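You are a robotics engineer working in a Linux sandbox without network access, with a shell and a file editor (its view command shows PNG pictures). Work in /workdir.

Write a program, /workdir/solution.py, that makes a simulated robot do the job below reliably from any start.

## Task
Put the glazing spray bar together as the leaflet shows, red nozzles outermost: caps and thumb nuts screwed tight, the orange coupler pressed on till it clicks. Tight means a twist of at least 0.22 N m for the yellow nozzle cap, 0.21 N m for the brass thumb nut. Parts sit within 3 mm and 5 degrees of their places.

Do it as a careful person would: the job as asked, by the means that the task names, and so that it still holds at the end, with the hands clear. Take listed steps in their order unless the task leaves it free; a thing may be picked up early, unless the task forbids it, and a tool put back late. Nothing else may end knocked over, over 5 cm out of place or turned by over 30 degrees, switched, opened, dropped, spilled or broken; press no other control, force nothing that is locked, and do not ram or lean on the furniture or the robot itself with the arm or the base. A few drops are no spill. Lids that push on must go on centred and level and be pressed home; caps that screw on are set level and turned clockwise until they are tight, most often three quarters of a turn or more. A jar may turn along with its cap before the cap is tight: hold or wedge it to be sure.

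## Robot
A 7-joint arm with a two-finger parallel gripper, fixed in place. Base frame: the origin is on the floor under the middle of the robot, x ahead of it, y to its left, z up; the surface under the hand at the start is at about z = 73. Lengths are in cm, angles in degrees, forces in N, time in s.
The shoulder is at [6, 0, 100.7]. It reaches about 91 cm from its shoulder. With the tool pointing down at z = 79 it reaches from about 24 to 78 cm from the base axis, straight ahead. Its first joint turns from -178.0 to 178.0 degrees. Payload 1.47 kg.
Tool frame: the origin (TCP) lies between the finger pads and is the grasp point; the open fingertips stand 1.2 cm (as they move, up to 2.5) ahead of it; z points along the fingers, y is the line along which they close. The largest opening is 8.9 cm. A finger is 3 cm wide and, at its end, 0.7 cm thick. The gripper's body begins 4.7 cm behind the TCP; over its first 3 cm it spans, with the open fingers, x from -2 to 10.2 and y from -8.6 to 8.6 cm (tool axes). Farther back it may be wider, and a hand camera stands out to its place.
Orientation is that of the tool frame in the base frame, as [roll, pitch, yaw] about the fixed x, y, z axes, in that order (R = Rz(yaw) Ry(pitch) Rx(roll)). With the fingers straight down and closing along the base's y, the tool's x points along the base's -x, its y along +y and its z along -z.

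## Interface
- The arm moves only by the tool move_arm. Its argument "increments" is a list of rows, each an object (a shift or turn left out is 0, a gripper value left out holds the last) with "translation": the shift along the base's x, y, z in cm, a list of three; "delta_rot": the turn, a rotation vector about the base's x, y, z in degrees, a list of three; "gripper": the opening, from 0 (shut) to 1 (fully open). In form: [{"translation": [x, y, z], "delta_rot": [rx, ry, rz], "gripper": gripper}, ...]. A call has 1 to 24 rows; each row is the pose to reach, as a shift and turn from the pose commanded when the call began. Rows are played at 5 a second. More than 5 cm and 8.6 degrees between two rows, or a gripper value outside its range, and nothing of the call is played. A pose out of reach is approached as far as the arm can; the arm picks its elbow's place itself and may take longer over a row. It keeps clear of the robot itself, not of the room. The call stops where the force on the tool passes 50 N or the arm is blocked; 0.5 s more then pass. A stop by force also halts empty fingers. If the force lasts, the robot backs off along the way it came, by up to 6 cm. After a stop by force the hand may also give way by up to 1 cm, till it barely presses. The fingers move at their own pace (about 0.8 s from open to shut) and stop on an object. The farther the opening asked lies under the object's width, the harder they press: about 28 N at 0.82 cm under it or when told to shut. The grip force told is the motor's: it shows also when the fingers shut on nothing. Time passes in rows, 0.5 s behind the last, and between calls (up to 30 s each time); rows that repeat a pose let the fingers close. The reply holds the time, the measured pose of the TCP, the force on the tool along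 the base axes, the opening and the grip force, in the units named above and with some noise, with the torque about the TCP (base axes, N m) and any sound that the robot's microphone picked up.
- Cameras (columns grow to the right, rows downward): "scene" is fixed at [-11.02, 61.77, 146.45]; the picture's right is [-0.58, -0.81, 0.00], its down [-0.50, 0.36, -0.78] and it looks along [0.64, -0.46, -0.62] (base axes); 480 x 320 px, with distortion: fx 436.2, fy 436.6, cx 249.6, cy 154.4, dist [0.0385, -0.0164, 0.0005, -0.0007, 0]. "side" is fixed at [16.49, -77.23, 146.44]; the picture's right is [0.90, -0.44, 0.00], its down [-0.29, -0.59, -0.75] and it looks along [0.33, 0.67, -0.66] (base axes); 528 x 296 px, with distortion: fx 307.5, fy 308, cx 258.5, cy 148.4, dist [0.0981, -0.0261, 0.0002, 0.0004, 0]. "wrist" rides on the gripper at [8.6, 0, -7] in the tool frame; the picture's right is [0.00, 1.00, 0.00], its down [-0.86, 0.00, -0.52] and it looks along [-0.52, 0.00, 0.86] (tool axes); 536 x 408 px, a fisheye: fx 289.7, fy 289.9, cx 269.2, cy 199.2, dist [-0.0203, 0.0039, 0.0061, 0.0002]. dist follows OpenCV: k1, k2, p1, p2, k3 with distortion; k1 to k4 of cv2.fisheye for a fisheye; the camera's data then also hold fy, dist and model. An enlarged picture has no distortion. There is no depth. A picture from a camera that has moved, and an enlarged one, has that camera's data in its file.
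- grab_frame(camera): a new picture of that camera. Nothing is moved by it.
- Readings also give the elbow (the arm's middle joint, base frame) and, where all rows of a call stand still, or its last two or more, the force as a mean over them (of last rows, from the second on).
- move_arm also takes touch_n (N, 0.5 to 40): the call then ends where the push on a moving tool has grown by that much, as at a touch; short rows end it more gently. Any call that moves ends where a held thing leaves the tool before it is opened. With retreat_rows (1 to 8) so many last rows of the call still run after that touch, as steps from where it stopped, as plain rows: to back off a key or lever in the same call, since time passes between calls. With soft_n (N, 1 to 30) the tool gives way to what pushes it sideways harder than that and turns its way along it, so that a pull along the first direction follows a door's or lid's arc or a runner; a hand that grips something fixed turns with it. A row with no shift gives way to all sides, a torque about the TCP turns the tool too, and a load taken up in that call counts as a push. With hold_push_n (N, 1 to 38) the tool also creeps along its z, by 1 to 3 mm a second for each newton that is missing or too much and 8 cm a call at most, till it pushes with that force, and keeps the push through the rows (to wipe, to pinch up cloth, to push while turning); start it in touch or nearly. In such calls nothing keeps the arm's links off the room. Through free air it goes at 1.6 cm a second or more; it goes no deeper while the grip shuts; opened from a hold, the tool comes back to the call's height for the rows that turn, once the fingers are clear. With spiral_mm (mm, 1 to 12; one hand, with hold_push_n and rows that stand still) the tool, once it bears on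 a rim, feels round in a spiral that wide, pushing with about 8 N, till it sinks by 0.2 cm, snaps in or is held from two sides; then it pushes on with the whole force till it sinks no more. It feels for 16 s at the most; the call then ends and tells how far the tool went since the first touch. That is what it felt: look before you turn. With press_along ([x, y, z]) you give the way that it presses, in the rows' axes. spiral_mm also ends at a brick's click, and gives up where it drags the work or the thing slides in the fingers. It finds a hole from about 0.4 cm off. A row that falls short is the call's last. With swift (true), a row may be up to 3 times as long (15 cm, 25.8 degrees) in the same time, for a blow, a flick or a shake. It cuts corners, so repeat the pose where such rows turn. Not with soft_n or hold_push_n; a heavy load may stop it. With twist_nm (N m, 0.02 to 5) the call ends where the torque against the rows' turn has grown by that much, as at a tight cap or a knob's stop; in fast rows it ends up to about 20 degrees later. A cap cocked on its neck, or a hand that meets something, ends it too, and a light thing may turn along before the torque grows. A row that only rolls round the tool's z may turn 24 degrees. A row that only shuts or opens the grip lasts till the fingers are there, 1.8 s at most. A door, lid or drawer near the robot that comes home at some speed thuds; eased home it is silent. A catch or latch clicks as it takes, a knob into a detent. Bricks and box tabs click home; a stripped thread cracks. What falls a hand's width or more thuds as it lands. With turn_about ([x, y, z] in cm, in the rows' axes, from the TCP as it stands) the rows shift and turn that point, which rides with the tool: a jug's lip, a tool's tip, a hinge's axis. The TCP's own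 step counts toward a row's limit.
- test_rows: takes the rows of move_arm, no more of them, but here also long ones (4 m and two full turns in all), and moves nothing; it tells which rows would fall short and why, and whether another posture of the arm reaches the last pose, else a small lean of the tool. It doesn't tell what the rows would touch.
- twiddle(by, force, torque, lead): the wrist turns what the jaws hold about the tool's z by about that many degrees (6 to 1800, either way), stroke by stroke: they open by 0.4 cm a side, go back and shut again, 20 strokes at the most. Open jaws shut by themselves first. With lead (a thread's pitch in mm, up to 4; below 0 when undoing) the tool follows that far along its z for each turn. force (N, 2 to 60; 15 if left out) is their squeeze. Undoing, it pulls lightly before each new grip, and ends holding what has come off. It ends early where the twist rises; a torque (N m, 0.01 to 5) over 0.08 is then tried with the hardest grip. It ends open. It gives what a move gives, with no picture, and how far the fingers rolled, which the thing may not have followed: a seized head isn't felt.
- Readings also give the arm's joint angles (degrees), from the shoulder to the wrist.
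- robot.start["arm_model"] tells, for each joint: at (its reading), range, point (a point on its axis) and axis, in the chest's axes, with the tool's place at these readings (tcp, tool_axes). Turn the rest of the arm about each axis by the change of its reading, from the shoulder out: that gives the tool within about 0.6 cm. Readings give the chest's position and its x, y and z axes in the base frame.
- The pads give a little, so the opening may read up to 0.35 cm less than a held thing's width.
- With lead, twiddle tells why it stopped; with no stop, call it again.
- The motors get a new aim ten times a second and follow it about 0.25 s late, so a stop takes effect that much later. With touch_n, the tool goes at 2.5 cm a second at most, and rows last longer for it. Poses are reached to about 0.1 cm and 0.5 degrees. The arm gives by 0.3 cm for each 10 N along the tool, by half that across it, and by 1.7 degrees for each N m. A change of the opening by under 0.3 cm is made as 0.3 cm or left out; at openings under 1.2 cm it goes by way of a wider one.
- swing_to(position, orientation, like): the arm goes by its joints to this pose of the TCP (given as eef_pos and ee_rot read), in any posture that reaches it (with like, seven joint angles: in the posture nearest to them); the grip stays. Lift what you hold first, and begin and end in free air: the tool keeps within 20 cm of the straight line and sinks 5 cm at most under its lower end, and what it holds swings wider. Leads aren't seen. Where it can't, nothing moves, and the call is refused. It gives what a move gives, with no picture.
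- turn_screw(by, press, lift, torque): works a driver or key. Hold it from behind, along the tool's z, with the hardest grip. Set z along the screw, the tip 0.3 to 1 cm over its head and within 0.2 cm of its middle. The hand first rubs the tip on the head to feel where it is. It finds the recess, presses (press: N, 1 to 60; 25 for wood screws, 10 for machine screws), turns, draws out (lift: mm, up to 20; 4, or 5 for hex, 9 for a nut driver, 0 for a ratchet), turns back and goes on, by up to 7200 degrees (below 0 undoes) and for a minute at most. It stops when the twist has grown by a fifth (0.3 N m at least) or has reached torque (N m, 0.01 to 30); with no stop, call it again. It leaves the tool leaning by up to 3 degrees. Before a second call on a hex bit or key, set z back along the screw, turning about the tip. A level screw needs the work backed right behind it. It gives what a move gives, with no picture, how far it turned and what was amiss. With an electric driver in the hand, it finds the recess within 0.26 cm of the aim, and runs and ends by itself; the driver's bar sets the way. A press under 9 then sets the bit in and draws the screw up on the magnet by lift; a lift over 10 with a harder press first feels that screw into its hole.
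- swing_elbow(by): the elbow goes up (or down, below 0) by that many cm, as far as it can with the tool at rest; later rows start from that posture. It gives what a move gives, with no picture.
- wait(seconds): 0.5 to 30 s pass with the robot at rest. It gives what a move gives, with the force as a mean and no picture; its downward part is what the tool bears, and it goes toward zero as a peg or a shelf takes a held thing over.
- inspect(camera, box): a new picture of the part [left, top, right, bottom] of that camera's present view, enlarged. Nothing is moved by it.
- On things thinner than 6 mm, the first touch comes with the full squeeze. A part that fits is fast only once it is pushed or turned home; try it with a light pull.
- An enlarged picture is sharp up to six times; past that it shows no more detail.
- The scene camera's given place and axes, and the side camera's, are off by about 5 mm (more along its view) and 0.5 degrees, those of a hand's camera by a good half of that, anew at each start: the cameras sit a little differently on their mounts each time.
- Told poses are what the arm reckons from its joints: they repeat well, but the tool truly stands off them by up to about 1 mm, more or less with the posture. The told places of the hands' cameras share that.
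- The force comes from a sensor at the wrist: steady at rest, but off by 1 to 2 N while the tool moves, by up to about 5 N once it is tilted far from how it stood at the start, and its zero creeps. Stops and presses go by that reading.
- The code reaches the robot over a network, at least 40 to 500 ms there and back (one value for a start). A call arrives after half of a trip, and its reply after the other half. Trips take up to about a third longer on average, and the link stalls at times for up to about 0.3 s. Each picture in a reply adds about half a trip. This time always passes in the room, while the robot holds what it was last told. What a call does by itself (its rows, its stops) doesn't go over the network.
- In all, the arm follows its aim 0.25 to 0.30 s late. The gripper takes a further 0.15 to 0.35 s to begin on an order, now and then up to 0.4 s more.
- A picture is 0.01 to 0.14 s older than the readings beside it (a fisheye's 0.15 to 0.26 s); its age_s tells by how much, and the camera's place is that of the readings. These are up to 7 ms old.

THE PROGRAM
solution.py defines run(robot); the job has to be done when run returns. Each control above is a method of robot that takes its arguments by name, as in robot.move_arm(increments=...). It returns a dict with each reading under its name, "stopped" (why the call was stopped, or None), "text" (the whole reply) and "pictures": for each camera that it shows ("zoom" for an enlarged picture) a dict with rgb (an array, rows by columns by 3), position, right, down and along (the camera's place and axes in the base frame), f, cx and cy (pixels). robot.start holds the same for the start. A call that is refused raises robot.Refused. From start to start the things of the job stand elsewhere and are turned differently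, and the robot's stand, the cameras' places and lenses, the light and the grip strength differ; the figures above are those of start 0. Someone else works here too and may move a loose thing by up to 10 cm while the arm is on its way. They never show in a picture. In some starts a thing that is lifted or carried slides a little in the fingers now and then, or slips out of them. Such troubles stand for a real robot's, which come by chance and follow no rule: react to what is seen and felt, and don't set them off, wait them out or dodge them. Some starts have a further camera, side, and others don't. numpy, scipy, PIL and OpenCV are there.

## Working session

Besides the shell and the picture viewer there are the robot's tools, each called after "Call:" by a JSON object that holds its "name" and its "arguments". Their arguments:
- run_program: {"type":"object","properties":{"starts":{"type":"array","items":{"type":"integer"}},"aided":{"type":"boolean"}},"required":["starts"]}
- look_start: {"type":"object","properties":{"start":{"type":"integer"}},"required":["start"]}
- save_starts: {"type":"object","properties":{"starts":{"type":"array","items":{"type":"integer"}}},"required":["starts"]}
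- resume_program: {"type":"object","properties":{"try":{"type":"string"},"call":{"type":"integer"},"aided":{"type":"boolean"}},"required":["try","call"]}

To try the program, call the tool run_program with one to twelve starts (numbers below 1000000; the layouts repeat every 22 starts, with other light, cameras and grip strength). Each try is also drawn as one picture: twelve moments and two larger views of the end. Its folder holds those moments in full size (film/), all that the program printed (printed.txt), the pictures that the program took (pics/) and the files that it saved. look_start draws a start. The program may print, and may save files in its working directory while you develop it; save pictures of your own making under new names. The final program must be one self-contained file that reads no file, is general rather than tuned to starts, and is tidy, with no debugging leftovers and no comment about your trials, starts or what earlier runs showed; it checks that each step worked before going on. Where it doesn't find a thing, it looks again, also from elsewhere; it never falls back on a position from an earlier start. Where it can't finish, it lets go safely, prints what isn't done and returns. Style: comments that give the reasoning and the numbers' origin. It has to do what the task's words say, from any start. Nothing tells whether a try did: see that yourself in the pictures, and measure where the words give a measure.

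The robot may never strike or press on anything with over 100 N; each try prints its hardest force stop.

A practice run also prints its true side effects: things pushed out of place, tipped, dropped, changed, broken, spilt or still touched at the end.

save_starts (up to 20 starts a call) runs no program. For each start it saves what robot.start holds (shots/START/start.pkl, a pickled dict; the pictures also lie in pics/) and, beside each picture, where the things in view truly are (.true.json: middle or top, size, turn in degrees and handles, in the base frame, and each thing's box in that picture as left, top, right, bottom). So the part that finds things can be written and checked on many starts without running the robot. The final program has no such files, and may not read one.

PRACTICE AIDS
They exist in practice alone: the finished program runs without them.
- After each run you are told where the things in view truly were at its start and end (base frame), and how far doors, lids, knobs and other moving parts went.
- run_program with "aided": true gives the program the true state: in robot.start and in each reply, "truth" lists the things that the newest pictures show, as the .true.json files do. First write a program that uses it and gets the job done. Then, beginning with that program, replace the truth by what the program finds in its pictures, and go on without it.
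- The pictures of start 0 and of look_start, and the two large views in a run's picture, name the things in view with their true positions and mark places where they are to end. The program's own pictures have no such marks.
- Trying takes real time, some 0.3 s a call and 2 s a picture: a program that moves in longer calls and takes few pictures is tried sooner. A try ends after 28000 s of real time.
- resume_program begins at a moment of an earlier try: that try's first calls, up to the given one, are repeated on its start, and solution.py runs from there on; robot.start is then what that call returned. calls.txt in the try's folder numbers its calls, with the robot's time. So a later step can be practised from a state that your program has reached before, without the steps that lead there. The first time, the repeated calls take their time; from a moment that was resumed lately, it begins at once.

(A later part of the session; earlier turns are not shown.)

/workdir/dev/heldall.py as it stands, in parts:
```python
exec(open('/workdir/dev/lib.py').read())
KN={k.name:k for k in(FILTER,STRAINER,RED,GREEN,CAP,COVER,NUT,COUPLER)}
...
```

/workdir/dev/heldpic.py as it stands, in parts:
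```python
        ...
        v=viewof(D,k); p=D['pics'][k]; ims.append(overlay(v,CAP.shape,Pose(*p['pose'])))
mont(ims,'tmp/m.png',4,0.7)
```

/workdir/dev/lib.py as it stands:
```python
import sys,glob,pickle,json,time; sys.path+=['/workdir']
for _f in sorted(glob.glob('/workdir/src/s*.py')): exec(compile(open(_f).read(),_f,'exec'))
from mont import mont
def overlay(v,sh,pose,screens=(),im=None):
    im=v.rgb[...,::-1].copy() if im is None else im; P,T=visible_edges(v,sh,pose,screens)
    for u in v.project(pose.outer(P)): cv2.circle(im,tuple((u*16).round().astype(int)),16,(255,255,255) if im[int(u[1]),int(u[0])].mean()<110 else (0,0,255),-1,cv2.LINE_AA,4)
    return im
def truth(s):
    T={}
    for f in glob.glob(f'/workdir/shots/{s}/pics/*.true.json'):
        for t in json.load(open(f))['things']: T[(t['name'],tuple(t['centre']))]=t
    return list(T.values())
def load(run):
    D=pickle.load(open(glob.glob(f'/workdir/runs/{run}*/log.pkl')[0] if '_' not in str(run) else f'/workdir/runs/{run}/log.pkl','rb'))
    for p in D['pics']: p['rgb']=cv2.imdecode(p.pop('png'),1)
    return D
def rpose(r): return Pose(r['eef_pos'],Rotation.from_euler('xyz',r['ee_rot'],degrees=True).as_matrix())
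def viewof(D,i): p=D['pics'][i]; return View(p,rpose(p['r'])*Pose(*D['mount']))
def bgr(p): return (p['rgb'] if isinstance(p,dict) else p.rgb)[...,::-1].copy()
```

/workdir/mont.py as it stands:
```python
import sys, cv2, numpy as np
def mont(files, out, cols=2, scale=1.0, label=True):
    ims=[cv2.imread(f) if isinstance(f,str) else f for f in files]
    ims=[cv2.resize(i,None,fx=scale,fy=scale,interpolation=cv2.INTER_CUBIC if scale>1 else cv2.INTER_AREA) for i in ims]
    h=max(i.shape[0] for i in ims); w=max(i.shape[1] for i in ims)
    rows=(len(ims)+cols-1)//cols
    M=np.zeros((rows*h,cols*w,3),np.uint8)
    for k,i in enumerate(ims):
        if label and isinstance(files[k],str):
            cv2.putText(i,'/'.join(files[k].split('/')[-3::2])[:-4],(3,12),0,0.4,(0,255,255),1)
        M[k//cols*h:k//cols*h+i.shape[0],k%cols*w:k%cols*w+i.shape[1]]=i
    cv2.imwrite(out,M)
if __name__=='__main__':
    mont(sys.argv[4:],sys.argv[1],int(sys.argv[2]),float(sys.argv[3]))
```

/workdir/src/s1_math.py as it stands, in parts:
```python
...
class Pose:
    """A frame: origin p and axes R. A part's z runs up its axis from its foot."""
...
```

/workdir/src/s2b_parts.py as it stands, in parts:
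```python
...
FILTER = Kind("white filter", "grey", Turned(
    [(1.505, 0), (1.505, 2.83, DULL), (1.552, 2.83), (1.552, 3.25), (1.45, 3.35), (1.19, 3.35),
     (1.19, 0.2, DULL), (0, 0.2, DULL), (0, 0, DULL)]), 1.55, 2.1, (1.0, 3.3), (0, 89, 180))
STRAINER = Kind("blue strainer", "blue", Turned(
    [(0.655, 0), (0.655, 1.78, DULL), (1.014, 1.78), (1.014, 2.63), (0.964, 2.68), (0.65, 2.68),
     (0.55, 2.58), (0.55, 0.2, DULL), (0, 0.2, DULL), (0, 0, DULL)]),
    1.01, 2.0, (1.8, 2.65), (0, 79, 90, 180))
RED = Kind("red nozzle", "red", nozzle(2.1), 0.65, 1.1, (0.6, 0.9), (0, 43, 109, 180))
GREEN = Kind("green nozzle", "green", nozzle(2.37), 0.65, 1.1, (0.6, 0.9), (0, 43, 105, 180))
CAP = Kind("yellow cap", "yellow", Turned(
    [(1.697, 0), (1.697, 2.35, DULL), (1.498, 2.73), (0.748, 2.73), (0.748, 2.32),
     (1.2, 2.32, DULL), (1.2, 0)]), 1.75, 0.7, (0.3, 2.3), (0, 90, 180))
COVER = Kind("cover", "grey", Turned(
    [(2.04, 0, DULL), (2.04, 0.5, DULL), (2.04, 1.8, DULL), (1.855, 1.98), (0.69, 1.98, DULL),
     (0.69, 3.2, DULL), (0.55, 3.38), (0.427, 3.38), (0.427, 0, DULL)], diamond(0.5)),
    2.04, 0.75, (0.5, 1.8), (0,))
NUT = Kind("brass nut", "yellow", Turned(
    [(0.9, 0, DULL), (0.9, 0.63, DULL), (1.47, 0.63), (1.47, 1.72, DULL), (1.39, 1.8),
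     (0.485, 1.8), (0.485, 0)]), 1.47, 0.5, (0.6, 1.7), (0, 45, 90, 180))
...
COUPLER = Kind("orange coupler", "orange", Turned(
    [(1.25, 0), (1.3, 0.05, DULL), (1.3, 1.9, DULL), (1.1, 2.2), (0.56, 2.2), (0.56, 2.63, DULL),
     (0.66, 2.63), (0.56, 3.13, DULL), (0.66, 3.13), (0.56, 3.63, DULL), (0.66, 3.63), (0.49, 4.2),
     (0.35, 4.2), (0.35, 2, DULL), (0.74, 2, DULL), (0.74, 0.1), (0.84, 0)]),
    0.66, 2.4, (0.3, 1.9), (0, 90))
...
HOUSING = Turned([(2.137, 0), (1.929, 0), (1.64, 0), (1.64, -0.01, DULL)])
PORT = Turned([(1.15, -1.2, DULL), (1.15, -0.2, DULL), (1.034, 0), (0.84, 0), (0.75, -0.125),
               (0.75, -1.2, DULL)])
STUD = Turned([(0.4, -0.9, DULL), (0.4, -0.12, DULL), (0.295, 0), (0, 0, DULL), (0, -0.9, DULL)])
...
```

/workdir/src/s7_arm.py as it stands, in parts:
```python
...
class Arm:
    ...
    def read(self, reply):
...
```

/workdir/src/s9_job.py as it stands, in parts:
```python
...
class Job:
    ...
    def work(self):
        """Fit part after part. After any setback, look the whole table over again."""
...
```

Call:
{"name": "run_program", "arguments": {"starts": [0,1,3,5,6,8]}}

```text
start 0: the program ran to its end; ended at 1251 s after 752 calls; force stops 0; side effects: none; picture: runs/019_start0/film.png
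truly, at the start (base frame, cm): steel spray bar middle [57.9, -0.5, 76.8], turned -91.0 degrees; blue strainer middle [70.3, 36.4, 74.3], turned 7.0 degrees; red nozzle middle [71.6, 17.5, 74.0], turned -19.0 degrees; blue strainer middle [57.4, 19.9, 74.3], turned -125.0 degrees; green nozzle middle [38.3, 16.5, 74.2], turned 154.0 degrees; blue strainer middle [55.3, 52.4, 74.3], turned 43.0 degrees; green nozzle middle [46.9, -1.6, 74.2], turned 128.0 degrees; blue strainer middle [69.4, 9.6, 74.3], turned -125.0 degrees; red nozzle middle [64.9, 48.3, 74.0], turned -91.0 degrees; white filter middle [45.3, -10.6, 74.7], turned 99.0 degrees; filter cover middle [47.8, -24.8, 74.7], turned -84.0 degrees; yellow nozzle cap middle [45.8, 38.4, 74.4], turned -18.0 degrees; yellow nozzle cap middle [46.2, 7.3, 74.4], turned 161.0 degrees; yellow nozzle cap middle [47.1, 27.2, 74.4], turned 74.0 degrees; yellow nozzle cap middle [82.4, 18.1, 74.4], turned 37.0 degrees; brass thumb nut middle [58.8, -48.5, 73.9], turned -142.0 degrees
truly, at the end (base frame, cm): steel spray bar middle [57.9, -0.5, 76.8], turned -91.0 degrees; blue strainer middle [58.2, 13.3, 79.5], turned -132.0 degrees; red nozzle middle [71.6, 17.5, 74.0], turned -19.0 degrees; blue strainer middle [57.9, -6.2, 79.5], turned -72.0 degrees; green nozzle middle [39.2, 17.8, 74.2], turned 156.0 degrees; blue strainer middle [58.1, 6.7, 79.5], turned 6.0 degrees; green nozzle middle [42.8, 16.4, 74.1], turned 126.0 degrees; blue strainer middle [58.0, 0.3, 79.5], turned -124.0 degrees; red nozzle middle [57.9, -6.3, 81.3], turned -135.0 degrees; white filter middle [57.8, -14.8, 79.4], turned -25.0 degrees; filter cover middle [47.8, -24.8, 74.7], turned -84.0 degrees; yellow nozzle cap middle [45.8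, 38.4, 74.4], turned -18.0 degrees; yellow nozzle cap middle [46.2, 7.3, 74.4], turned 161.0 degrees; yellow nozzle cap middle [47.1, 27.2, 74.4], turned 74.0 degrees; yellow nozzle cap middle [82.4, 18.1, 74.4], turned 37.0 degrees; brass thumb nut middle [58.8, -48.5, 73.9], turned -142.0 degrees
Setback: test drop.
Setback: test drop.
Setback: the fingers met something on their way to the blue strainer.
Setback: the fingers met something on their way to the blue strainer.
Setback: the fingers met something on their way to the blue strainer.
Setback: the fingers met something on their way to the blue strainer.
Setback: the fingers met something on their way to the blue strainer.
Setback: the fingers met something on their way to the blue strainer.
Setback: the fingers met something on their way to the blue strainer.
Setback: the fingers met something on their way to the blue strainer.
Setback: no green nozzle was found that could be picked up.
Setback: no free way for the arm.
Setback: no free way for the arm.
Setback: no free way for the arm.
Setback: no free way for the arm.
Setback: no free way for the arm.
Setback: no free way for the arm.
Setback: no free way for the arm.
Setback: no free way for the arm.
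GAVE UP green nozzle
Setback: no free way for the arm.
Setback: no free way for the arm.
Setback: no free way for the arm.
Setback: no free way for the arm.
Setback: no free way for the arm.
Setback: no free way for the arm.
Setback: no free way for the arm.
Setback: no free way for the arm.
Setback: no free way for the arm.
GAVE UP green nozzle
Setback: no free way for the arm.
Setback: no free way for the arm.
Setback: no free way for the arm.
Setback: no free way for the arm.
Setback: no free way for the arm.
Setback: no free way for the arm.
Setback: no free way for the arm.
Setback: no free way for the arm.
Setback: no free way for the arm.
GAVE UP red nozzle
Not done: yellow cap, cover, brass nut, brass nut, orange coupler.

start 1: the program ran to its end; ended at 2180 s after 1330 calls; force stops 0; side effects: none; picture: runs/019_start1/film.png
truly, at the start (base frame, cm): steel spray bar middle [42.3, -1.7, 76.8], turned 94.0 degrees; blue strainer middle [59.1, 51.2, 74.3], turned 105.0 degrees; red nozzle middle [65.0, 21.6, 74.0], turned -139.0 degrees; blue strainer middle [51.0, 50.6, 74.3], turned 149.0 degrees; green nozzle middle [31.4, 39.7, 74.2], turned 60.0 degrees; blue strainer middle [34.4, 49.1, 74.3], turned 19.0 degrees; green nozzle middle [51.4, 27.1, 74.2], turned 152.0 degrees; blue strainer middle [36.2, 26.9, 74.3], turned 165.0 degrees; red nozzle middle [63.9, 25.4, 74.0], turned 101.0 degrees; white filter middle [68.8, -36.8, 74.7], turned 128.0 degrees; filter cover middle [50.6, -29.6, 74.7], turned 5.0 degrees; yellow nozzle cap middle [52.4, 58.1, 74.4], turned 10.0 degrees; yellow nozzle cap middle [41.8, 35.5, 74.4], turned 139.0 degrees; yellow nozzle cap middle [37.0, 19.5, 74.4], turned -93.0 degrees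; yellow nozzle cap middle [57.1, 7.7, 74.4], turned 83.0 degrees; brass thumb nut middle [38.1, -25.8, 73.9], turned 109.0 degrees
truly, at the end (base frame, cm): steel spray bar middle [42.3, -1.7, 76.8], turned 94.0 degrees; blue strainer middle [41.9, 4.0, 79.5], turned -38.0 degrees; red nozzle middle [65.0, 21.6, 74.0], turned -139.0 degrees; blue strainer middle [35.5, 10.1, 73.9], turned 79.0 degrees; green nozzle middle [31.4, 39.7, 74.2], turned 60.0 degrees; blue strainer middle [38.0, 19.8, 77.1], turned -115.0 degrees; green nozzle middle [51.4, 27.1, 74.2], turned 152.0 degrees; blue strainer middle [42.4, -2.5, 79.5], turned 12.0 degrees; red nozzle middle [63.9, 25.4, 74.0], turned 101.0 degrees; white filter middle [41.2, 12.6, 79.2], turned 142.0 degrees; filter cover middle [50.6, -29.6, 74.7], turned 5.0 degrees; yellow nozzle cap middle [52.4, 58.1, 74.4], turned 10.0 degrees; yellow nozzle cap middle [41.8, 35.5, 74.4], turned 139.0 degrees; yellow nozzle cap middle [37.1, 19.5, 74.4], turned -93.0 degrees; yellow nozzle cap middle [57.5, 8.1, 74.4], turned 79.0 degrees; brass thumb nut middle [38.1, -25.8, 73.9], turned 109.0 degrees
Setback: the white filter isn't where it was.
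Setback: test drop.
Setback: test drop.
Setback: test drop.
Setback: the blue strainer isn't where it was.
Setback: the blue strainer isn't where it was.
Setback: the blue strainer isn't where it was.
Setback: no blue strainer was found that could be picked up.
Setback: the blue strainer isn't where it was.
Setback: the blue strainer isn't where it was.
Setback: the fingers met something on their way to the blue strainer.
Setback: the blue strainer isn't where it was.
Setback: the blue strainer isn't where it was.
GAVE UP blue strainer
Setback: the blue strainer isn't where it was.
Setback: the blue strainer isn't where it was.
Setback: the blue strainer isn't where it was.
Setback: no blue strainer was found that could be picked up.
Setback: the blue strainer isn't where it was.
Setback: the blue strainer isn't where it was.
Setback: the fingers met something on their way to the blue strainer.
Setback: the fingers met something on their way to the blue strainer.
Setback: the blue strainer isn't where it was.
GAVE UP blue strainer
Setback: the bar isn't as expected.
Setback: the bar isn't as expected.
Setback: the bar isn't as expected.
Setback: the bar isn't as expected.
Setback: the bar isn't as expected.
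Setback: the bar isn't as expected.
Setback: the bar isn't as expected.
Setback: the bar isn't as expected.
Setback: the bar isn't as expected.
GAVE UP red nozzle
Not done: green nozzle, yellow cap, cover, brass nut, brass nut, orange coupler.

start 3: the program ran to its end; ended at 1802 s after 1270 calls; force stops 0; side effects: none; picture: runs/019_start3/film.png
truly, at the start (base frame, cm): steel spray bar middle [37.7, 38.7, 76.8], turned -45.0 degrees; blue strainer middle [4.3, 59.7, 74.3], turned -139.0 degrees; red nozzle middle [-3.6, 68.7, 74.0], turned 107.0 degrees; blue strainer middle [29.2, 70.7, 74.3], turned -100.0 degrees; green nozzle middle [25.0, 73.7, 74.2], turned -96.0 degrees; blue strainer middle [55.8, 39.3, 74.3], turned -77.0 degrees; green nozzle middle [4.4, 50.8, 74.2], turned 96.0 degrees; blue strainer middle [13.2, 35.8, 74.3], turned 18.0 degrees; red nozzle middle [6.7, 54.1, 74.0], turned -30.0 degrees; white filter middle [58.4, 30.6, 74.7], turned -16.0 degrees; filter cover middle [47.0, 14.1, 74.7], turned -23.0 degrees; yellow nozzle cap middle [1.5, 63.9, 74.4], turned -136.0 degrees; yellow nozzle cap middle [14.6, 45.4, 74.4], turned 34.0 degrees; yellow nozzle cap middle [16.7, 79.9, 74.4], turned 7.0 degrees; yellow nozzle cap middle [21.6, 26.6, 74.4], turned -96.0 degrees; brass thumb nut middle [69.5, 26.7, 73.9], turned 77.0 degrees
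truly, at the end (base frame, cm): steel spray bar middle [38.1, 39.0, 76.8], turned -44.0 degrees; blue strainer middle [42.2, 35.1, 79.5], turned -27.0 degrees; red nozzle middle [-3.6, 68.7, 74.0], turned 107.0 degrees; blue strainer middle [41.2, 26.8, 73.9], turned -140.0 degrees; green nozzle middle [25.0, 73.7, 74.2], turned -96.0 degrees; blue strainer middle [37.5, 39.6, 79.5], turned -128.0 degrees; green nozzle middle [4.4, 50.8, 74.2], turned 96.0 degrees; blue strainer middle [32.8, 44.1, 79.5], turned 92.0 degrees; red nozzle middle [6.7, 54.1, 74.0], turned -30.0 degrees; white filter middle [48.3, 29.0, 79.2], turned -54.0 degrees; filter cover middle [47.0, 14.1, 74.7], turned -23.0 degrees; yellow nozzle cap middle [1.5, 63.9, 74.4], turned -136.0 degrees; yellow nozzle cap middle [14.6, 45.4, 74.4], turned 34.0 degrees; yellow nozzle cap middle [16.7, 79.9, 74.4], turned 7.0 degrees; yellow nozzle cap middle [21.6, 26.6, 74.4], turned -96.0 degrees; brass thumb nut middle [69.5, 26.7, 73.9], turned 77.0 degrees
Setback: test drop.
Setback: test drop.
Setback: test drop.
Setback: the blue strainer is stuck.
Setback: no blue strainer was found that could be picked up.
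Setback: the blue strainer isn't where it was.
Setback: no blue strainer was found that could be picked up.
Setback: the blue strainer isn't where it was.
Setback: no blue strainer was found that could be picked up.
Setback: the blue strainer isn't where it was.
Setback: no blue strainer was found that could be picked up.
Setback: no blue strainer was found that could be picked up.
GAVE UP blue strainer
Setback: the bar isn't as expected.
Setback: the bar isn't as expected.
Setback: the bar isn't as expected.
Setback: the bar isn't as expected.
Setback: the bar isn't as expected.
Setback: the bar isn't as expected.
Setback: the bar isn't as expected.
Setback: the bar isn't as expected.
Setback: the bar isn't as expected.
GAVE UP red nozzle
Setback: the bar isn't as expected.
Setback: the bar isn't as expected.
Setback: the bar isn't as expected.
Setback: the bar isn't as expected.
Setback: the bar isn't as expected.
Setback: the bar isn't as expected.
Setback: the bar isn't as expected.
Setback: the bar isn't as expected.
Setback: the bar isn't as expected.
GAVE UP green nozzle
Not done: green nozzle, yellow cap, cover, brass nut, brass nut, orange coupler.

start 5: the program ran to its end; ended at 3595 s after 2147 calls; force stops 0; side effects: none; picture: runs/019_start5/film.png
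truly, at the start (base frame, cm): steel spray bar middle [49.0, -4.3, 76.8], turned -90.0 degrees; blue strainer middle [36.6, 8.1, 74.3], turned -62.0 degrees; red nozzle middle [36.6, -0.7, 74.0], turned -118.0 degrees; blue strainer middle [30.4, 31.9, 74.3], turned 160.0 degrees; green nozzle middle [55.9, 15.4, 74.2], turned -127.0 degrees; blue strainer middle [64.7, 27.8, 74.3], turned 89.0 degrees; green nozzle middle [34.7, 17.4, 74.2], turned -117.0 degrees; blue strainer middle [58.6, 32.7, 74.3], turned 144.0 degrees; red nozzle middle [37.4, 43.7, 74.0], turned 129.0 degrees; white filter middle [28.7, -29.5, 74.7], turned 137.0 degrees; filter cover middle [51.0, -45.4, 74.7], turned 143.0 degrees; yellow nozzle cap middle [27.6, 23.7, 74.4], turned -101.0 degrees; yellow nozzle cap middle [35.2, 34.7, 74.4], turned 83.0 degrees; yellow nozzle cap middle [37.2, 24.3, 74.4], turned 92.0 degrees; yellow nozzle cap middle [30.6, -0.3, 74.4], turned 55.0 degrees; brass thumb nut middle [45.6, -33.3, 73.9], turned -11.0 degrees
truly, at the end (base frame, cm): steel spray bar middle [49.0, -4.3, 76.8], turned -90.0 degrees; blue strainer middle [49.1, -3.5, 79.5], turned -52.0 degrees; red nozzle middle [49.0, -10.1, 81.3], turned -133.0 degrees; blue strainer middle [49.1, -10.0, 79.5], turned -80.0 degrees; green nozzle middle [49.1, -3.5, 81.5], turned -148.0 degrees; blue strainer middle [49.1, 9.5, 79.5], turned 81.0 degrees; green nozzle middle [49.1, 3.0, 81.5], turned -146.0 degrees; blue strainer middle [49.1, 2.9, 79.5], turned -167.0 degrees; red nozzle middle [49.1, 9.5, 81.3], turned -51.0 degrees; white filter middle [45.7, -21.8, 74.7], turned -55.0 degrees; filter cover middle [51.0, -45.4, 74.7], turned 143.0 degrees; yellow nozzle cap middle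 [45.1, -15.5, 74.7], turned 84.0 degrees; yellow nozzle cap middle [49.0, -3.5, 80.2], turned -156.0 degrees; yellow nozzle cap middle [49.0, 3.0, 80.2], turned -50.0 degrees; yellow nozzle cap middle [49.0, -10.0, 80.2], turned 172.0 degrees; brass thumb nut middle [45.6, -33.3, 73.9], turned -11.0 degrees
Setback: test drop.
Setback: the white filter isn't where it was.
Setback: the white filter isn't where it was.
Setback: the bar isn't as expected.
Setback: the white filter isn't where it was.
Setback: the white filter isn't where it was.
Setback: the bar isn't as expected.
Setback: no white filter was found that could be picked up.
Setback: the bar isn't as expected.
GAVE UP white filter
Setback: test drop.
Setback: the fingers missed the blue strainer.
Setback: the bar isn't as expected.
Setback: test drop.
Setback: test drop.
Setback: the bar isn't as expected.
Setback: test drop.
Setback: the bar isn't as expected.
Setback: the red nozzle slipped out of the fingers.
Setback: the red nozzle slipped out of the fingers.
Setback: test drop.
Setback: test drop.
Setback: the bar isn't as expected.
Setback: the yellow cap isn't where it was.
Setback: no yellow cap was found that could be picked up.
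Setback: the yellow cap isn't where it was.
Setback: no yellow cap was found that could be picked up.
Setback: the yellow cap isn't where it was.
Setback: the yellow cap isn't where it was.
Setback: the yellow cap isn't where it was.
Setback: the yellow cap isn't where it was.
Setback: the yellow cap isn't where it was.
GAVE UP yellow cap
Setback: the bar isn't as expected.
Setback: the bar isn't as expected.
Setback: the bar isn't as expected.
Setback: the bar isn't as expected.
Setback: the bar isn't as expected.
Setback: the bar isn't as expected.
Setback: the bar isn't as expected.
Setback: the bar isn't as expected.
Setback: the bar isn't as expected.
GAVE UP cover
Not done: cover, brass nut, brass nut, orange coupler.

start 6: the program ran to its end; ended at 2640 s after 1450 calls; force stops 0; side effects: none; picture: runs/019_start6/film.png
truly, at the start (base frame, cm): steel spray bar middle [54.6, -2.1, 76.8], turned -92.0 degrees; blue strainer middle [53.0, 48.0, 74.3], turned 179.0 degrees; red nozzle middle [31.5, 38.5, 74.0], turned -123.0 degrees; blue strainer middle [42.2, 28.3, 74.3], turned 173.0 degrees; green nozzle middle [36.6, 35.3, 74.2], turned 12.0 degrees; blue strainer middle [66.0, 42.3, 74.3], turned -72.0 degrees; green nozzle middle [62.4, 20.5, 74.2], turned 55.0 degrees; blue strainer middle [69.8, 35.7, 74.3], turned -13.0 degrees; red nozzle middle [59.3, 38.1, 75.8], turned -171.0 degrees; white filter middle [57.4, -39.2, 74.7], turned -65.0 degrees; filter cover middle [73.3, -26.4, 74.7], turned -152.0 degrees; yellow nozzle cap middle [46.5, 38.7, 74.4], turned 113.0 degrees; yellow nozzle cap middle [47.6, 48.4, 74.4], turned -57.0 degrees; yellow nozzle cap middle [34.1, -2.3, 74.4], turned -53.0 degrees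; yellow nozzle cap middle [35.6, 6.6, 74.4], turned 115.0 degrees; brass thumb nut middle [38.1, -11.1, 73.9], turned 91.0 degrees
truly, at the end (base frame, cm): steel spray bar middle [54.6, -2.1, 76.8], turned -92.0 degrees; blue strainer middle [54.4, -7.8, 79.5], turned 152.0 degrees; red nozzle middle [31.5, 38.5, 74.0], turned -123.0 degrees; blue strainer middle [53.7, 2.3, 78.5], turned 12.0 degrees; green nozzle middle [36.6, 35.3, 74.2], turned 12.0 degrees; blue strainer middle [55.0, 5.2, 79.5], turned 140.0 degrees; green nozzle middle [62.4, 20.5, 74.2], turned 55.0 degrees; blue strainer middle [54.7, -1.3, 79.5], turned 91.0 degrees; red nozzle middle [59.3, 38.1, 75.8], turned -171.0 degrees; white filter middle [54.2, -16.3, 79.4], turned -125.0 degrees; filter cover middle [73.3, -26.4, 74.7], turned -152.0 degrees; yellow nozzle cap middle [46.5, 38.7, 74.4], turned 113.0 degrees; yellow nozzle cap middle [47.6, 48.4, 74.4], turned -57.0 degrees; yellow nozzle cap middle [34.1, -2.3, 74.4], turned -53.0 degrees; yellow nozzle cap middle [35.6, 6.6, 74.4], turned 115.0 degrees; brass thumb nut middle [38.1, -11.1, 73.9], turned 91.0 degrees
Setback: test drop.
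Setback: test drop.
Setback: the blue strainer slipped out of the fingers.
Setback: test drop.
Setback: the fingers met something on their way to the blue strainer.
Setback: the blue strainer isn't where it was.
Setback: the fingers met something on their way to the blue strainer.
Setback: the arm refused a move.
Setback: no blue strainer was found that could be picked up.
Setback: the fingers met something on their way to the blue strainer.
Setback: no blue strainer was found that could be picked up.
Setback: no blue strainer was found that could be picked up.
Setback: no blue strainer was found that could be picked up.
Setback: the fingers met something on their way to the blue strainer.
Setback: no blue strainer was found that could be picked up.
Setback: no blue strainer was found that could be picked up.
Setback: the fingers met something on their way to the blue strainer.
GAVE UP blue strainer
Setback: the bar isn't as expected.
Setback: the bar isn't as expected.
Setback: the bar isn't as expected.
Setback: the bar isn't as expected.
Setback: the bar isn't as expected.
Setback: the bar isn't as expected.
Setback: the bar isn't as expected.
Setback: the bar isn't as expected.
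Setback: the bar isn't as expected.
GAVE UP red nozzle
Setback: the bar isn't as expected.
Setback: the bar isn't as expected.
Setback: the bar isn't as expected.
Setback: the bar isn't as expected.
Setback: the bar isn't as expected.
Setback: the bar isn't as expected.
Setback: the bar isn't as expected.
Setback: the bar isn't as expected.
Setback: the bar isn't as expected.
GAVE UP green nozzle
Not done: green nozzle, yellow cap, cover, brass nut, brass nut, orange coupler.

start 8: the program ran to its end; ended at 3195 s after 2039 calls; force stops 0; side effects: spray cap on the floor; picture: runs/019_start8/film.png
truly, at the start (base frame, cm): steel spray bar middle [50.4, 5.4, 76.8], turned -6.0 degrees; blue strainer middle [55.5, 17.8, 74.3], turned -60.0 degrees; red nozzle middle [59.2, 56.3, 74.0], turned 84.0 degrees; blue strainer middle [73.6, 36.4, 74.3], turned 101.0 degrees; green nozzle middle [36.6, 22.9, 74.2], turned -141.0 degrees; blue strainer middle [35.4, 34.0, 74.3], turned -128.0 degrees; green nozzle middle [39.4, 57.3, 74.2], turned 34.0 degrees; blue strainer middle [43.4, 35.7, 74.3], turned -7.0 degrees; red nozzle middle [33.5, 58.7, 74.0], turned -35.0 degrees; white filter middle [55.0, -22.5, 74.7], turned -73.0 degrees; filter cover middle [52.8, -11.2, 74.7], turned -69.0 degrees; yellow nozzle cap middle [43.5, 50.3, 74.4], turned 42.0 degrees; yellow nozzle cap middle [67.9, 33.3, 74.4], turned 32.0 degrees; yellow nozzle cap middle [60.3, 27.4, 74.4], turned -162.0 degrees; yellow nozzle cap middle [64.7, 18.5, 74.4], turned 127.0 degrees; brass thumb nut middle [58.8, -35.3, 73.9], turned -130.0 degrees
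truly, at the end (base frame, cm): steel spray bar middle [50.4, 5.4, 76.8], turned -6.0 degrees; blue strainer middle [36.7, 6.8, 79.5], turned -90.0 degrees; red nozzle middle [56.1, 4.9, 81.3], turned 46.0 degrees; blue strainer middle [56.2, 4.8, 79.5], turned 84.0 degrees; green nozzle middle [43.2, 6.1, 81.5], turned -169.0 degrees; blue strainer middle [43.2, 6.1, 79.5], turned -164.0 degrees; green nozzle middle [49.5, 5.5, 81.5], turned -25.0 degrees; blue strainer middle [49.6, 5.4, 79.5], turned -46.0 degrees; red nozzle middle [36.8, 6.8, 81.3], turned -1.0 degrees; white filter middle [68.1, 8.9, 74.5], turned 3.0 degrees; filter cover middle [52.8, -11.2, 74.7], turned -69.0 degrees; yellow nozzle cap middle [49.6, 5.5, 80.2], turned -166.0 degrees; yellow nozzle cap middle [-73.3, -6.1, 1.7], turned 151.0 degrees; yellow nozzle cap middle [43.1, 6.2, 80.2], turned 17.0 degrees; yellow nozzle cap middle [56.1, 4.8, 80.2], turned -83.0 degrees; brass thumb nut middle [58.8, -35.3, 73.9], turned -130.0 degrees
Setback: test drop.
Setback: the white filter isn't where it was.
Setback: no white filter was found that could be picked up.
Setback: the white filter isn't where it was.
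Setback: the white filter isn't where it was.
Setback: no white filter was found that could be picked up.
Setback: the white filter isn't where it was.
Setback: the white filter isn't where it was.
Setback: no white filter was found that could be picked up.
GAVE UP white filter
Setback: test drop.
Setback: no blue strainer was found that could be picked up.
Setback: the fingers met something on their way to the blue strainer.
Setback: test drop.
Setback: test drop.
Setback: test drop.
Setback: test drop.
Setback: the yellow cap isn't where it was.
Setback: the yellow cap isn't where it was.
Setback: test drop.
Setback: no yellow cap was found that could be picked up.
Setback: no yellow cap was found that could be picked up.
Setback: no yellow cap was found that could be picked up.
Setback: no yellow cap was found that could be picked up.
Setback: no yellow cap was found that could be picked up.
Setback: no yellow cap was found that could be picked up.
Setback: no yellow cap was found that could be picked up.
Setback: no yellow cap was found that could be picked up.
Setback: no yellow cap was found that could be picked up.
GAVE UP yellow cap
Setback: the bar isn't as expected.
Setback: the bar isn't as expected.
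Setback: the bar isn't as expected.
Setback: the bar isn't as expected.
Setback: the bar isn't as expected.
Setback: the bar isn't as expected.
Setback: the bar isn't as expected.
Setback: the bar isn't as expected.
Setback: the bar isn't as expected.
GAVE UP cover
Not done: cover, brass nut, brass nut, orange coupler.
```

```bash
cd /workdir
for s in 0 1 3 5 6 8; do echo == $s; grep "TESTDROP\|examine\|SETBACK\|GAVE\|grabbed" runs/019_start$s/log.txt | awk '/GAVE/{exit} {print}' | grep -v "test drop" | sed 's/\[[^]]*\] -> /-> /; s/ hold .*tool//; s/ drop .*//; s/ [0-9.]*s$//; s/blue strainer/S/g; s/white filter/F/g;s/SETBACK/!/' | cut -c1-90 | tail -32 | paste -sd'|' | cut -c1-2200; done
```

```text
== 0
! the fingers met something on their way to the S| examine S -> S [40.12 16.36 73.63 t78.3 y-109] m 0.707 pic 90| examine S -> S [40.13 16.39 73.58 t78.4 y-109] m 0.815 pic 91|! the fingers met something on their way to the S| examine S -> S [40.19 16.34 73.60 t78.5 y-121] m 0.755 pic 102| examine S -> S [40.15 16.34 73.59 t78.4 y-121] m 0.805 pic 103|! the fingers met something on their way to the S| examine S -> S [40.22 16.27 73.52 t78.3 y-124] m 0.692 pic 114| examine S -> S [40.18 16.34 73.59 t78.4 y-124] m 0.796 pic 115|! the fingers met something on their way to the S| examine S -> S [40.24 16.33 73.63 t78.4 y-131] m 0.707 pic 126| examine S -> S [40.20 16.36 73.58 t78.4 y-131] m 0.79 pic 127|! the fingers met something on their way to the S| examine S -> S [40.29 16.32 73.58 t78.4 y-123] m 0.757 pic 138| examine S -> S [40.26 16.33 73.59 t78.4 y-123] m 0.795 pic 139|! the fingers met something on their way to the S| examine S -> S [40.30 16.32 73.62 t78.4 y-136] m 0.714 pic 150| examine S -> S [40.26 16.32 73.62 t78.3 y-136] m 0.805 pic 151|! the fingers met something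 on their way to the S| examine S -> S [40.32 16.34 73.64 t78.3 y-125] m 0.704 pic 162| examine S -> S [40.27 16.32 73.60 t78.4 y-125] m 0.807 pic 163| grabbed S [38.81 14.11 76.14 t150.0 y-123] after -48.367| examine S -> S [42.95 17.01 72.99 t0.1 y-121] m 0.794 pic 165| grabbed S [42.96 17.01 77.48 t179.9 y-135] after None| examine red nozzle -> red nozzle [64.92 48.25 72.96 t0.2 y0] m 0.859 pic 170| grabbed red nozzle [65.19 48.53 76.80 t168.2 y45] after -12| examine red nozzle -> red nozzle [43.02 49.53 73.01 t0.2 y15] m 0.857 pic 172| grabbed red nozzle [43.02 49.54 76.59 t179.8 y60] after None| examine green nozzle -> green nozzle [38.36 5.46 74.14 t106.1 y-123] m 0.717 pic 177| examine green nozzle -> green nozzle [38.40 5.40 74.17 t105.9 y-123] m 0.723 pic 178| grabbed green nozzle [39.47 6.98 75.88 t176.0 y56] after -58.869|! no green nozzle was found that could be picked up
== 1
 examine S -> S [59.18 51.02 73.15 t0.4 y0] m 0.831 pic 61| grabbed S [59.10 51.35 77.90 t167.7 y-75] after 12| examine S -> S [43.54 49.01 73.09 t0.7 y15] m 0.842 pic 63| grabbed S [43.58 48.97 77.58 t179.3 y-60] after None| examine S -> S [34.48 48.92 73.14 t0.4 y-0] m 0.857 pic 68| grabbed S [34.48 48.95 77.63 t179.6 y-165] after None|TESTDROP S [-7.8, -2.43, 16.67]| examine S -> S [36.22 26.80 73.12 t0.6 y0] m 0.824 pic 79| grabbed S [36.24 26.76 77.61 t179.4 y-75] after None| examine S -> S [33.41 9.87 73.80 t84.8 y-29] m 0.134 pic 84|! the S isn't where it was| examine S -> S [36.92 18.97 75.82 t176.9 y180] m 0.478 pic 95| examine S -> S [38.95 18.61 75.88 t175.2 y-180] m 0.458 pic 96| examine S -> S [38.26 19.73 74.10 t89.3 y-81] m 0.316 pic 97|! the S isn't where it was| examine S -> S [37.83 18.04 73.25 t3.3 y-0] m 0.302 pic 108|! the S isn't where it was| examine S -> S [36.65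 9.86 73.75 t78.1 y170] m 0.788 pic 119|! no S was found that could be picked up| examine S -> S [36.76 9.99 73.79 t78.1 y174] m 0.799 pic 130| examine S -> S [36.34 20.08 76.15 t177.7 y180] m 0.469 pic 131| examine S -> S [36.45 19.55 74.02 t85.6 y67] m 0.154 pic 132|! the S isn't where it was| examine S -> S [34.87 7.62 74.01 t92.3 y-39] m 0.11 pic 143|! the S isn't where it was| examine S -> S [36.66 9.84 73.73 t78.0 y171] m 0.783 pic 154| examine S -> S [36.70 9.96 73.67 t77.8 y171] m 0.766 pic 155|! the fingers met something on their way to the S| examine S -> S [37.22 18.16 72.95 t3.9 y-0] m 0.313 pic 166|! the S isn't where it was| examine S -> S [38.87 21.15 73.15 t2.7 y0] m 0.251 pic 177|! the S isn't where it was
== 3
 grabbed S [55.73 39.36 77.45 t179.7 y-165] after None| examine S -> S [13.19 35.76 72.99 t0.1 y0] m 0.854 pic 64| grabbed S [13.19 35.76 77.48 t179.9 y-150] after None|TESTDROP S [26.56, 8.99, 16.65]| examine S -> S [19.44 41.66 73.75 t82.1 y43] m 0.52 pic 75| examine S -> S [19.20 42.12 73.60 t78.1 y39] m 0.791 pic 76| examine S -> S [19.14 42.06 73.65 t78.5 y35] m 0.68 pic 77| grabbed S [21.04 43.53 75.85 t176.0 y-142] after 4.0| examine S -> S [18.92 36.68 73.55 t78.4 y-10] m 0.787 pic 79| grabbed S [21.62 36.32 76.09 t148.0 y-8] after -46.404| examine S -> S [20.37 37.15 72.98 t0.2 y-20] m 0.853 pic 81| grabbed S [20.39 37.15 77.47 t179.8 y-30] after None| examine S -> S [41.29 26.67 73.51 t78.4 y-67] m 0.764 pic 86| examine S -> S [41.25 26.73 73.64 t78.7 y-67] m 0.779 pic 87| grabbed S [40.86 25.01 75.77 t120.0 y27] after -60|! the S is stuck| examine S -> S [40.51 27.94 73.62 t78.0 y-74] m 0.706 pic 98|! no S was found that could be picked up| examine S -> S [41.00 27.75 74.06 t91.3 y77] m 0.105 pic 109|! the S isn't where it was| examine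 S -> S [40.50 27.95 73.60 t78.1 y-71] m 0.723 pic 120|! no S was found that could be picked up| examine S -> S [41.97 27.44 74.03 t89.8 y-97] m 0.113 pic 131|! the S isn't where it was| examine S -> S [40.51 27.94 73.60 t78.1 y-68] m 0.694 pic 142|! no S was found that could be picked up| examine S -> S [41.92 26.66 73.02 t4.2 y0] m 0.067 pic 153|! the S isn't where it was| examine S -> S [40.52 27.93 73.64 t78.1 y-73] m 0.683 pic 164|! no S was found that could be picked up| examine S -> S [40.52 27.96 73.59 t78.1 y-72] m 0.711 pic 175|! no S was found that could be picked up
== 5
 examine F -> F [28.66 -29.54 72.97 t0.1 y0] m 0.858 pic 20| grabbed F [28.67 -29.54 77.53 t179.9 y90] after None|TESTDROP F [-0.79, 2.24, 16.48]| examine F -> F [81.44 7.21 74.54 t89.2 y-3] m 0.227 pic 31|! the F isn't where it was| examine F -> F [24.59 -1.69 74.46 t90.6 y-61] m 0.192 pic 42|! the F isn't where it was|! the bar isn't as expected| examine F -> F [43.21 -67.28 74.52 t90.1 y94] m 0.205 pic 62|! the F isn't where it was| examine F -> F [26.45 -1.25 74.53 t93.6 y42] m 0.108 pic 73|! the F isn't where it was|! the bar isn't as expected|! no F was found that could be picked up|! the bar isn't as expected
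== 6
! the S isn't where it was| examine S -> S [53.97 0.94 77.96 t77.6 y106] m 0.714 pic 109| examine S -> S [54.06 1.02 78.19 t77.9 y106] m 0.791 pic 110| examine S -> S [54.13 0.96 78.32 t77.6 y116] m 0.72 pic 111|! the fingers met something on their way to the S| examine S -> S [48.81 5.32 73.66 t78.2 y8] m 0.781 pic 122| examine S -> S [48.88 5.32 73.71 t78.1 y6] m 0.805 pic 123| grabbed S [49.94 5.41 75.83 t118.0 y5] after -62.0| examine S -> S [60.15 -29.52 73.59 t78.0 y35] m 0.792 pic 136| examine S -> S [60.13 -29.55 73.59 t78.0 y35] m 0.787 pic 137| grabbed S [62.24 -27.93 76.11 t152.0 y38] after -50.011| examine S -> S [60.93 -28.43 73.01 t0.3 y19] m 0.881 pic 139| grabbed S [60.94 -28.45 77.50 t179.7 y15] after None| examine S -> S [53.80 4.34 74.85 t96.1 y92] m 0.486 pic 144|! no S was found that could be picked up| examine S -> S [54.04 1.01 78.26 t78.1 y106] m 0.789 pic 155| examine S -> S [54.10 1.01 78.21 t78.2 y105] m 0.672 pic 156|! the fingers met something on their way to the S| examine S -> S [53.83 4.34 74.73 t95.2 y90] m 0.459 pic 167|! no S was found that could be picked up|! no S was found that could be picked up| examine S -> S [54.18 2.65 74.50 t89.6 y128] m 0.468 pic 188|! no S was found that could be picked up| examine S -> S [54.08 1.04 78.23 t77.9 y107] m 0.765 pic 199| examine S -> S [54.07 1.00 78.25 t78.0 y107] m 0.676 pic 200|! the fingers met something on their way to the S|! no S was found that could be picked up| examine S -> S [53.45 2.07 74.95 t179.7 y-180] m 0.524 pic 221|! no S was found that could be picked up| examine S -> S [54.06 1.02 78.26 t78.1 y107] m 0.784 pic 232| examine S -> S [54.09 1.00 78.26 t78.2 y109] m 0.693 pic 233|! the fingers met something on their way to the S
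== 8
 examine F -> F [55.11 -22.59 72.98 t0.5 y0] m 0.79 pic 20| grabbed F [55.08 -22.57 77.53 t179.5 y-165] after None|TESTDROP F [2.93, 12.02, 17.24]| examine F -> F [68.20 7.29 74.62 t90.0 y-39] m 0.683 pic 31| examine F -> F [49.76 -54.44 73.12 t0.3 y-0] m 0.06 pic 32|! the F isn't where it was|! no F was found that could be picked up| examine F -> F [29.82 -0.92 73.13 t2.5 y0] m 0.053 pic 53|! the F isn't where it was| examine F -> F [68.20 7.28 74.65 t90.2 y-71] m 0.656 pic 64| examine F -> F [50.12 -53.35 73.11 t0.8 y0] m 0.049 pic 65|! the F isn't where it was|! no F was found that could be picked up| examine F -> F [29.92 -2.36 74.59 t90.0 y30] m 0.328 pic 86|! the F isn't where it was| examine F -> F [68.24 7.27 74.69 t90.0 y-8] m 0.67 pic 97| examine F -> F [87.39 -53.53 74.61 t90.1 y30] m 0.509 pic 98| examine F -> F [46.97 -54.93 74.61 t89.4 y-15] m 0.197 pic 99|! the F isn't where it was|! no F was found that could be picked up
```

```bash
cd /workdir && grep -B3 "fingers met" runs/019_start0/log.txt | grep "move_arm" | cut -c1-110 | head -12; grep -B8 -A14 "no green nozzle" runs/019_start0/log.txt | cut -c1-170 | head -40; echo; grep -B3 "fingers met" runs/019_start6/log.txt | grep move_arm | cut -c1-110 | head -8; grep -B3 "fingers met" runs/019_start1/log.txt | grep move_arm | cut -c1-110 | head -2;  grep -B6 "is stuck" runs/019_start3/log.txt | cut -c1-130; cat > dev/pics.py <<'E'
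exec(open('/workdir/dev/lib.py').read())
KN={k.name:k.shape for k in(FILTER,STRAINER,RED,GREEN,CAP,COVER,NUT,COUPLER)}; KN.update(housing=HOUSING,port=PORT,stud=STUD)
ims=[]; C={}
for a in sys.argv[3:]:
    run,i=a.split(':'); run=run.replace('/','_start'); D=C.get(run) or C.setdefault(run,load(run)); i=int(i); v=viewof(D,i); p=D['pics'][i]
    im=overlay(v,KN[p['shape']],Pose(*p['pose'])) if 'pose' in p else bgr(v)
    cv2.putText(im,a,(5,25),0,0.8,(0,255,255),2); ims.append(im)
mont(ims,'tmp/m.png',int(sys.argv[1]),float(sys.argv[2]))
E
python3 dev/pics.py 5 0.56 019/0:91 019/0:178 019/1:95 019/1:119 019/1:84 019/3:87 019/3:98 019/6:110 019/6:144 019/8:31
```

```text
   #292 move_arm {'touch_n': 4} [38.21, 13.09, 79.58] w 3.12 gf 0.1 F [0.1, 0.1, -0.4] Tz 0.0
   #293 move_arm {'touch_n': 3} [38.61, 13.79, 77.1] w 3.12 gf 0.1 F [0.1, 0.0, -0.5] Tz 0.02 STOP stopped in 
   #335 move_arm {'touch_n': 4} [38.22, 13.06, 79.67] w 3.12 gf 0.0 F [0.1, 0.1, -0.2] Tz 0.01
   #336 move_arm {'touch_n': 3} [38.64, 13.79, 77.02] w 3.12 gf 0.0 F [0.1, 0.3, -0.1] Tz 0.0 STOP stopped in 
   #378 move_arm {'touch_n': 4} [38.17, 13.06, 79.63] w 3.16 gf 0.0 F [0.0, 0.4, -0.2] Tz -0.01
   #379 move_arm {'touch_n': 3} [38.7, 13.79, 77.0] w 3.16 gf 0.1 F [0.0, 0.3, -0.4] Tz 0.01 STOP stopped in r
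   #421 move_arm {'touch_n': 4} [38.14, 13.11, 79.72] w 3.08 gf 0.0 F [0.1, 0.4, -0.2] Tz -0.01
   #422 move_arm {'touch_n': 3} [38.65, 13.76, 76.9] w 3.08 gf 0.2 F [0.1, 0.1, 0.0] Tz 0.0 STOP stopped in ro
   #464 move_arm {'touch_n': 4} [38.14, 13.06, 79.63] w 3.12 gf 0.0 F [0.1, 0.1, -0.2] Tz 0.01
   #465 move_arm {'touch_n': 3} [38.66, 13.88, 76.81] w 3.12 gf 0.1 F [0.5, 0.1, -0.1] Tz 0.03 STOP stopped in
   #507 move_arm {'touch_n': 4} [38.15, 13.07, 79.71] w 3.12 gf 0.2 F [0.0, 0.4, -0.1] Tz -0.03
   #508 move_arm {'touch_n': 3} [38.74, 13.87, 76.78] w 3.12 gf 0.1 F [0.2, 0.4, -0.3] Tz 0.02 STOP stopped in
   #730 swing_to  [48.24, 15.42, 81.23] w 2.0 gf 27.9 F [-0.1, 0.6, -0.1] Tz -0.05
   #731 swing_to  [46.49, 16.68, 78.84] w 2.0 gf 28.0 F [0.3, 0.6, -0.1] Tz -0.07
   #732 swing_to  [41.58, 16.38, 80.35] w 2.0 gf 28.0 F [-0.1, 0.6, -0.2] Tz -0.07
   #733 move_arm {'touch_n': 3} [41.7, 16.51, 77.31] w 2.0 gf 27.8 F [0.1, 0.7, -0.3] Tz -0.08
   #734 move_arm {'touch_n': 2} [41.62, 16.47, 76.2] w 2.0 gf 27.9 F [0.2, 0.6, -0.1] Tz -0.08 STOP stopped in row 8: the force on the tool changed by as much as was aske
   #735 move_arm  [41.63, 16.47, 76.21] w 3.08 gf 0.1 F [0.2, 0.4, 0.7] Tz -0.06
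   #736 move_arm {'touch_n': 8} [39.23, 15.61, 80.24] w 3.08 gf 0.0 F [0.1, 0.5, -0.3] Tz -0.06
 noway no free way for the arm
SETBACK no green nozzle was found that could be picked up
   #737 move_arm {'touch_n': 8} [36.85, 14.7, 84.31] w 3.08 gf 0.0 F [0.2, 0.5, -0.1] Tz -0.06
 noway no free way for the arm
   #738 move_arm {'touch_n': 8} [35.65, 14.3, 86.45] w 3.08 gf 0.0 F [0.1, 0.7, -0.1] Tz -0.09
 noway no free way for the arm
   #739 move_arm {'touch_n': 8} [35.52, 14.38, 86.6] w 3.08 gf 0.0 F [0.1, 0.6, -0.3] Tz -0.07
 noway no free way for the arm
   #740 move_arm {'touch_n': 8} [35.61, 14.43, 86.77] w 3.08 gf 0.0 F [0.3, 0.7, -0.1] Tz -0.07
 noway no free way for the arm
   #741 move_arm {'touch_n': 8} [35.62, 14.44, 87.02] w 3.08 gf 0.1 F [0.0, 0.8, -0.2] Tz -0.1
 noway no free way for the arm
   #742 move_arm {'touch_n': 8} [35.53, 14.51, 87.13] w 3.08 gf 0.1 F [0.2, 0.5, -0.3] Tz -0.07
 noway no free way for the arm
   #743 move_arm {'touch_n': 8} [35.54, 14.51, 87.35] w 3.08 gf 0.0 F [0.1, 0.4, -0.2] Tz -0.05
 noway no free way for the arm

   #371 move_arm {'touch_n': 4} [53.55, 2.88, 84.48] w 2.53 gf 0.1 F [0.1, -0.2, -0.3] Tz -0.02
   #372 move_arm {'touch_n': 3} [53.61, 2.78, 82.71] w 2.53 gf 0.0 F [0.1, -0.3, 1.2] Tz -0.04 STOP stopped in
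   #455 move_arm {'touch_n': 4} [53.55, 2.8, 84.45] w 2.56 gf 0.0 F [-0.1, 0.1, -0.5] Tz -0.02
   #456 move_arm {'touch_n': 3} [53.71, 2.76, 82.67] w 2.56 gf 0.1 F [-0.1, 0.0, 0.1] Tz -0.02 STOP stopped in
   #643 move_arm {'touch_n': 4} [53.73, 2.48, 84.27] w 2.6 gf 0.1 F [0.1, -0.1, -0.7] Tz -0.05
   #644 move_arm {'touch_n': 3} [53.68, 2.45, 83.45] w 2.56 gf 0.0 F [-0.2, -0.3, 0.1] Tz -0.04 STOP stopped i
   #791 move_arm {'touch_n': 4} [53.53, 2.97, 84.32] w 2.56 gf 0.0 F [0.0, -0.1, -0.4] Tz -0.05
   #792 move_arm {'touch_n': 3} [53.57, 2.83, 83.59] w 2.56 gf 0.1 F [-0.2, 0.0, -0.4] Tz -0.04 STOP stopped i
   #606 move_arm {'touch_n': 4} [35.3, 9.54, 81.36] w 4.04 gf 0.1 F [0.1, -1.3, 2.2] Tz 0.05 STOP stopped in r
   #968 move_arm {'touch_n': 4} [35.39, 9.54, 81.37] w 4.12 gf 0.2 F [0.4, -1.8, 1.5] Tz 0.06 STOP stopped in 
   #411 move_arm {'touch_n': 4} [39.31, 24.18, 78.61] w 4.59 gf 0.1 F [0.5, -0.3, -0.7] Tz 0.05
   #412 move_arm {'touch_n': 3} [40.77, 25.01, 75.73] w 4.59 gf 0.0 F [0.0, -0.3, -0.4] Tz 0.02
   #413 move_arm  [40.81, 25.04, 75.78] w 2.81 gf 28.1 F [0.4, -0.1, 2.0] Tz 0.04
   #414 move_arm {'touch_n': 6} [40.77, 25.01, 76.7] w 2.81 gf 27.8 F [0.6, -0.2, -0.1] Tz 0.04
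   #415 move_arm {'touch_n': 6} [40.79, 24.94, 77.21] w 2.81 gf 27.8 F [-1.1, -0.2, -1.3] Tz -0.1 STOP stopped in row 4: the force
 grabbed blue strainer hold [-1.27, -1.31, 2.09] tool [40.86 25.01 75.77 t120.0 y27] after -60 drop 0.0 w 2.81
SETBACK the blue strainer is stuck
```

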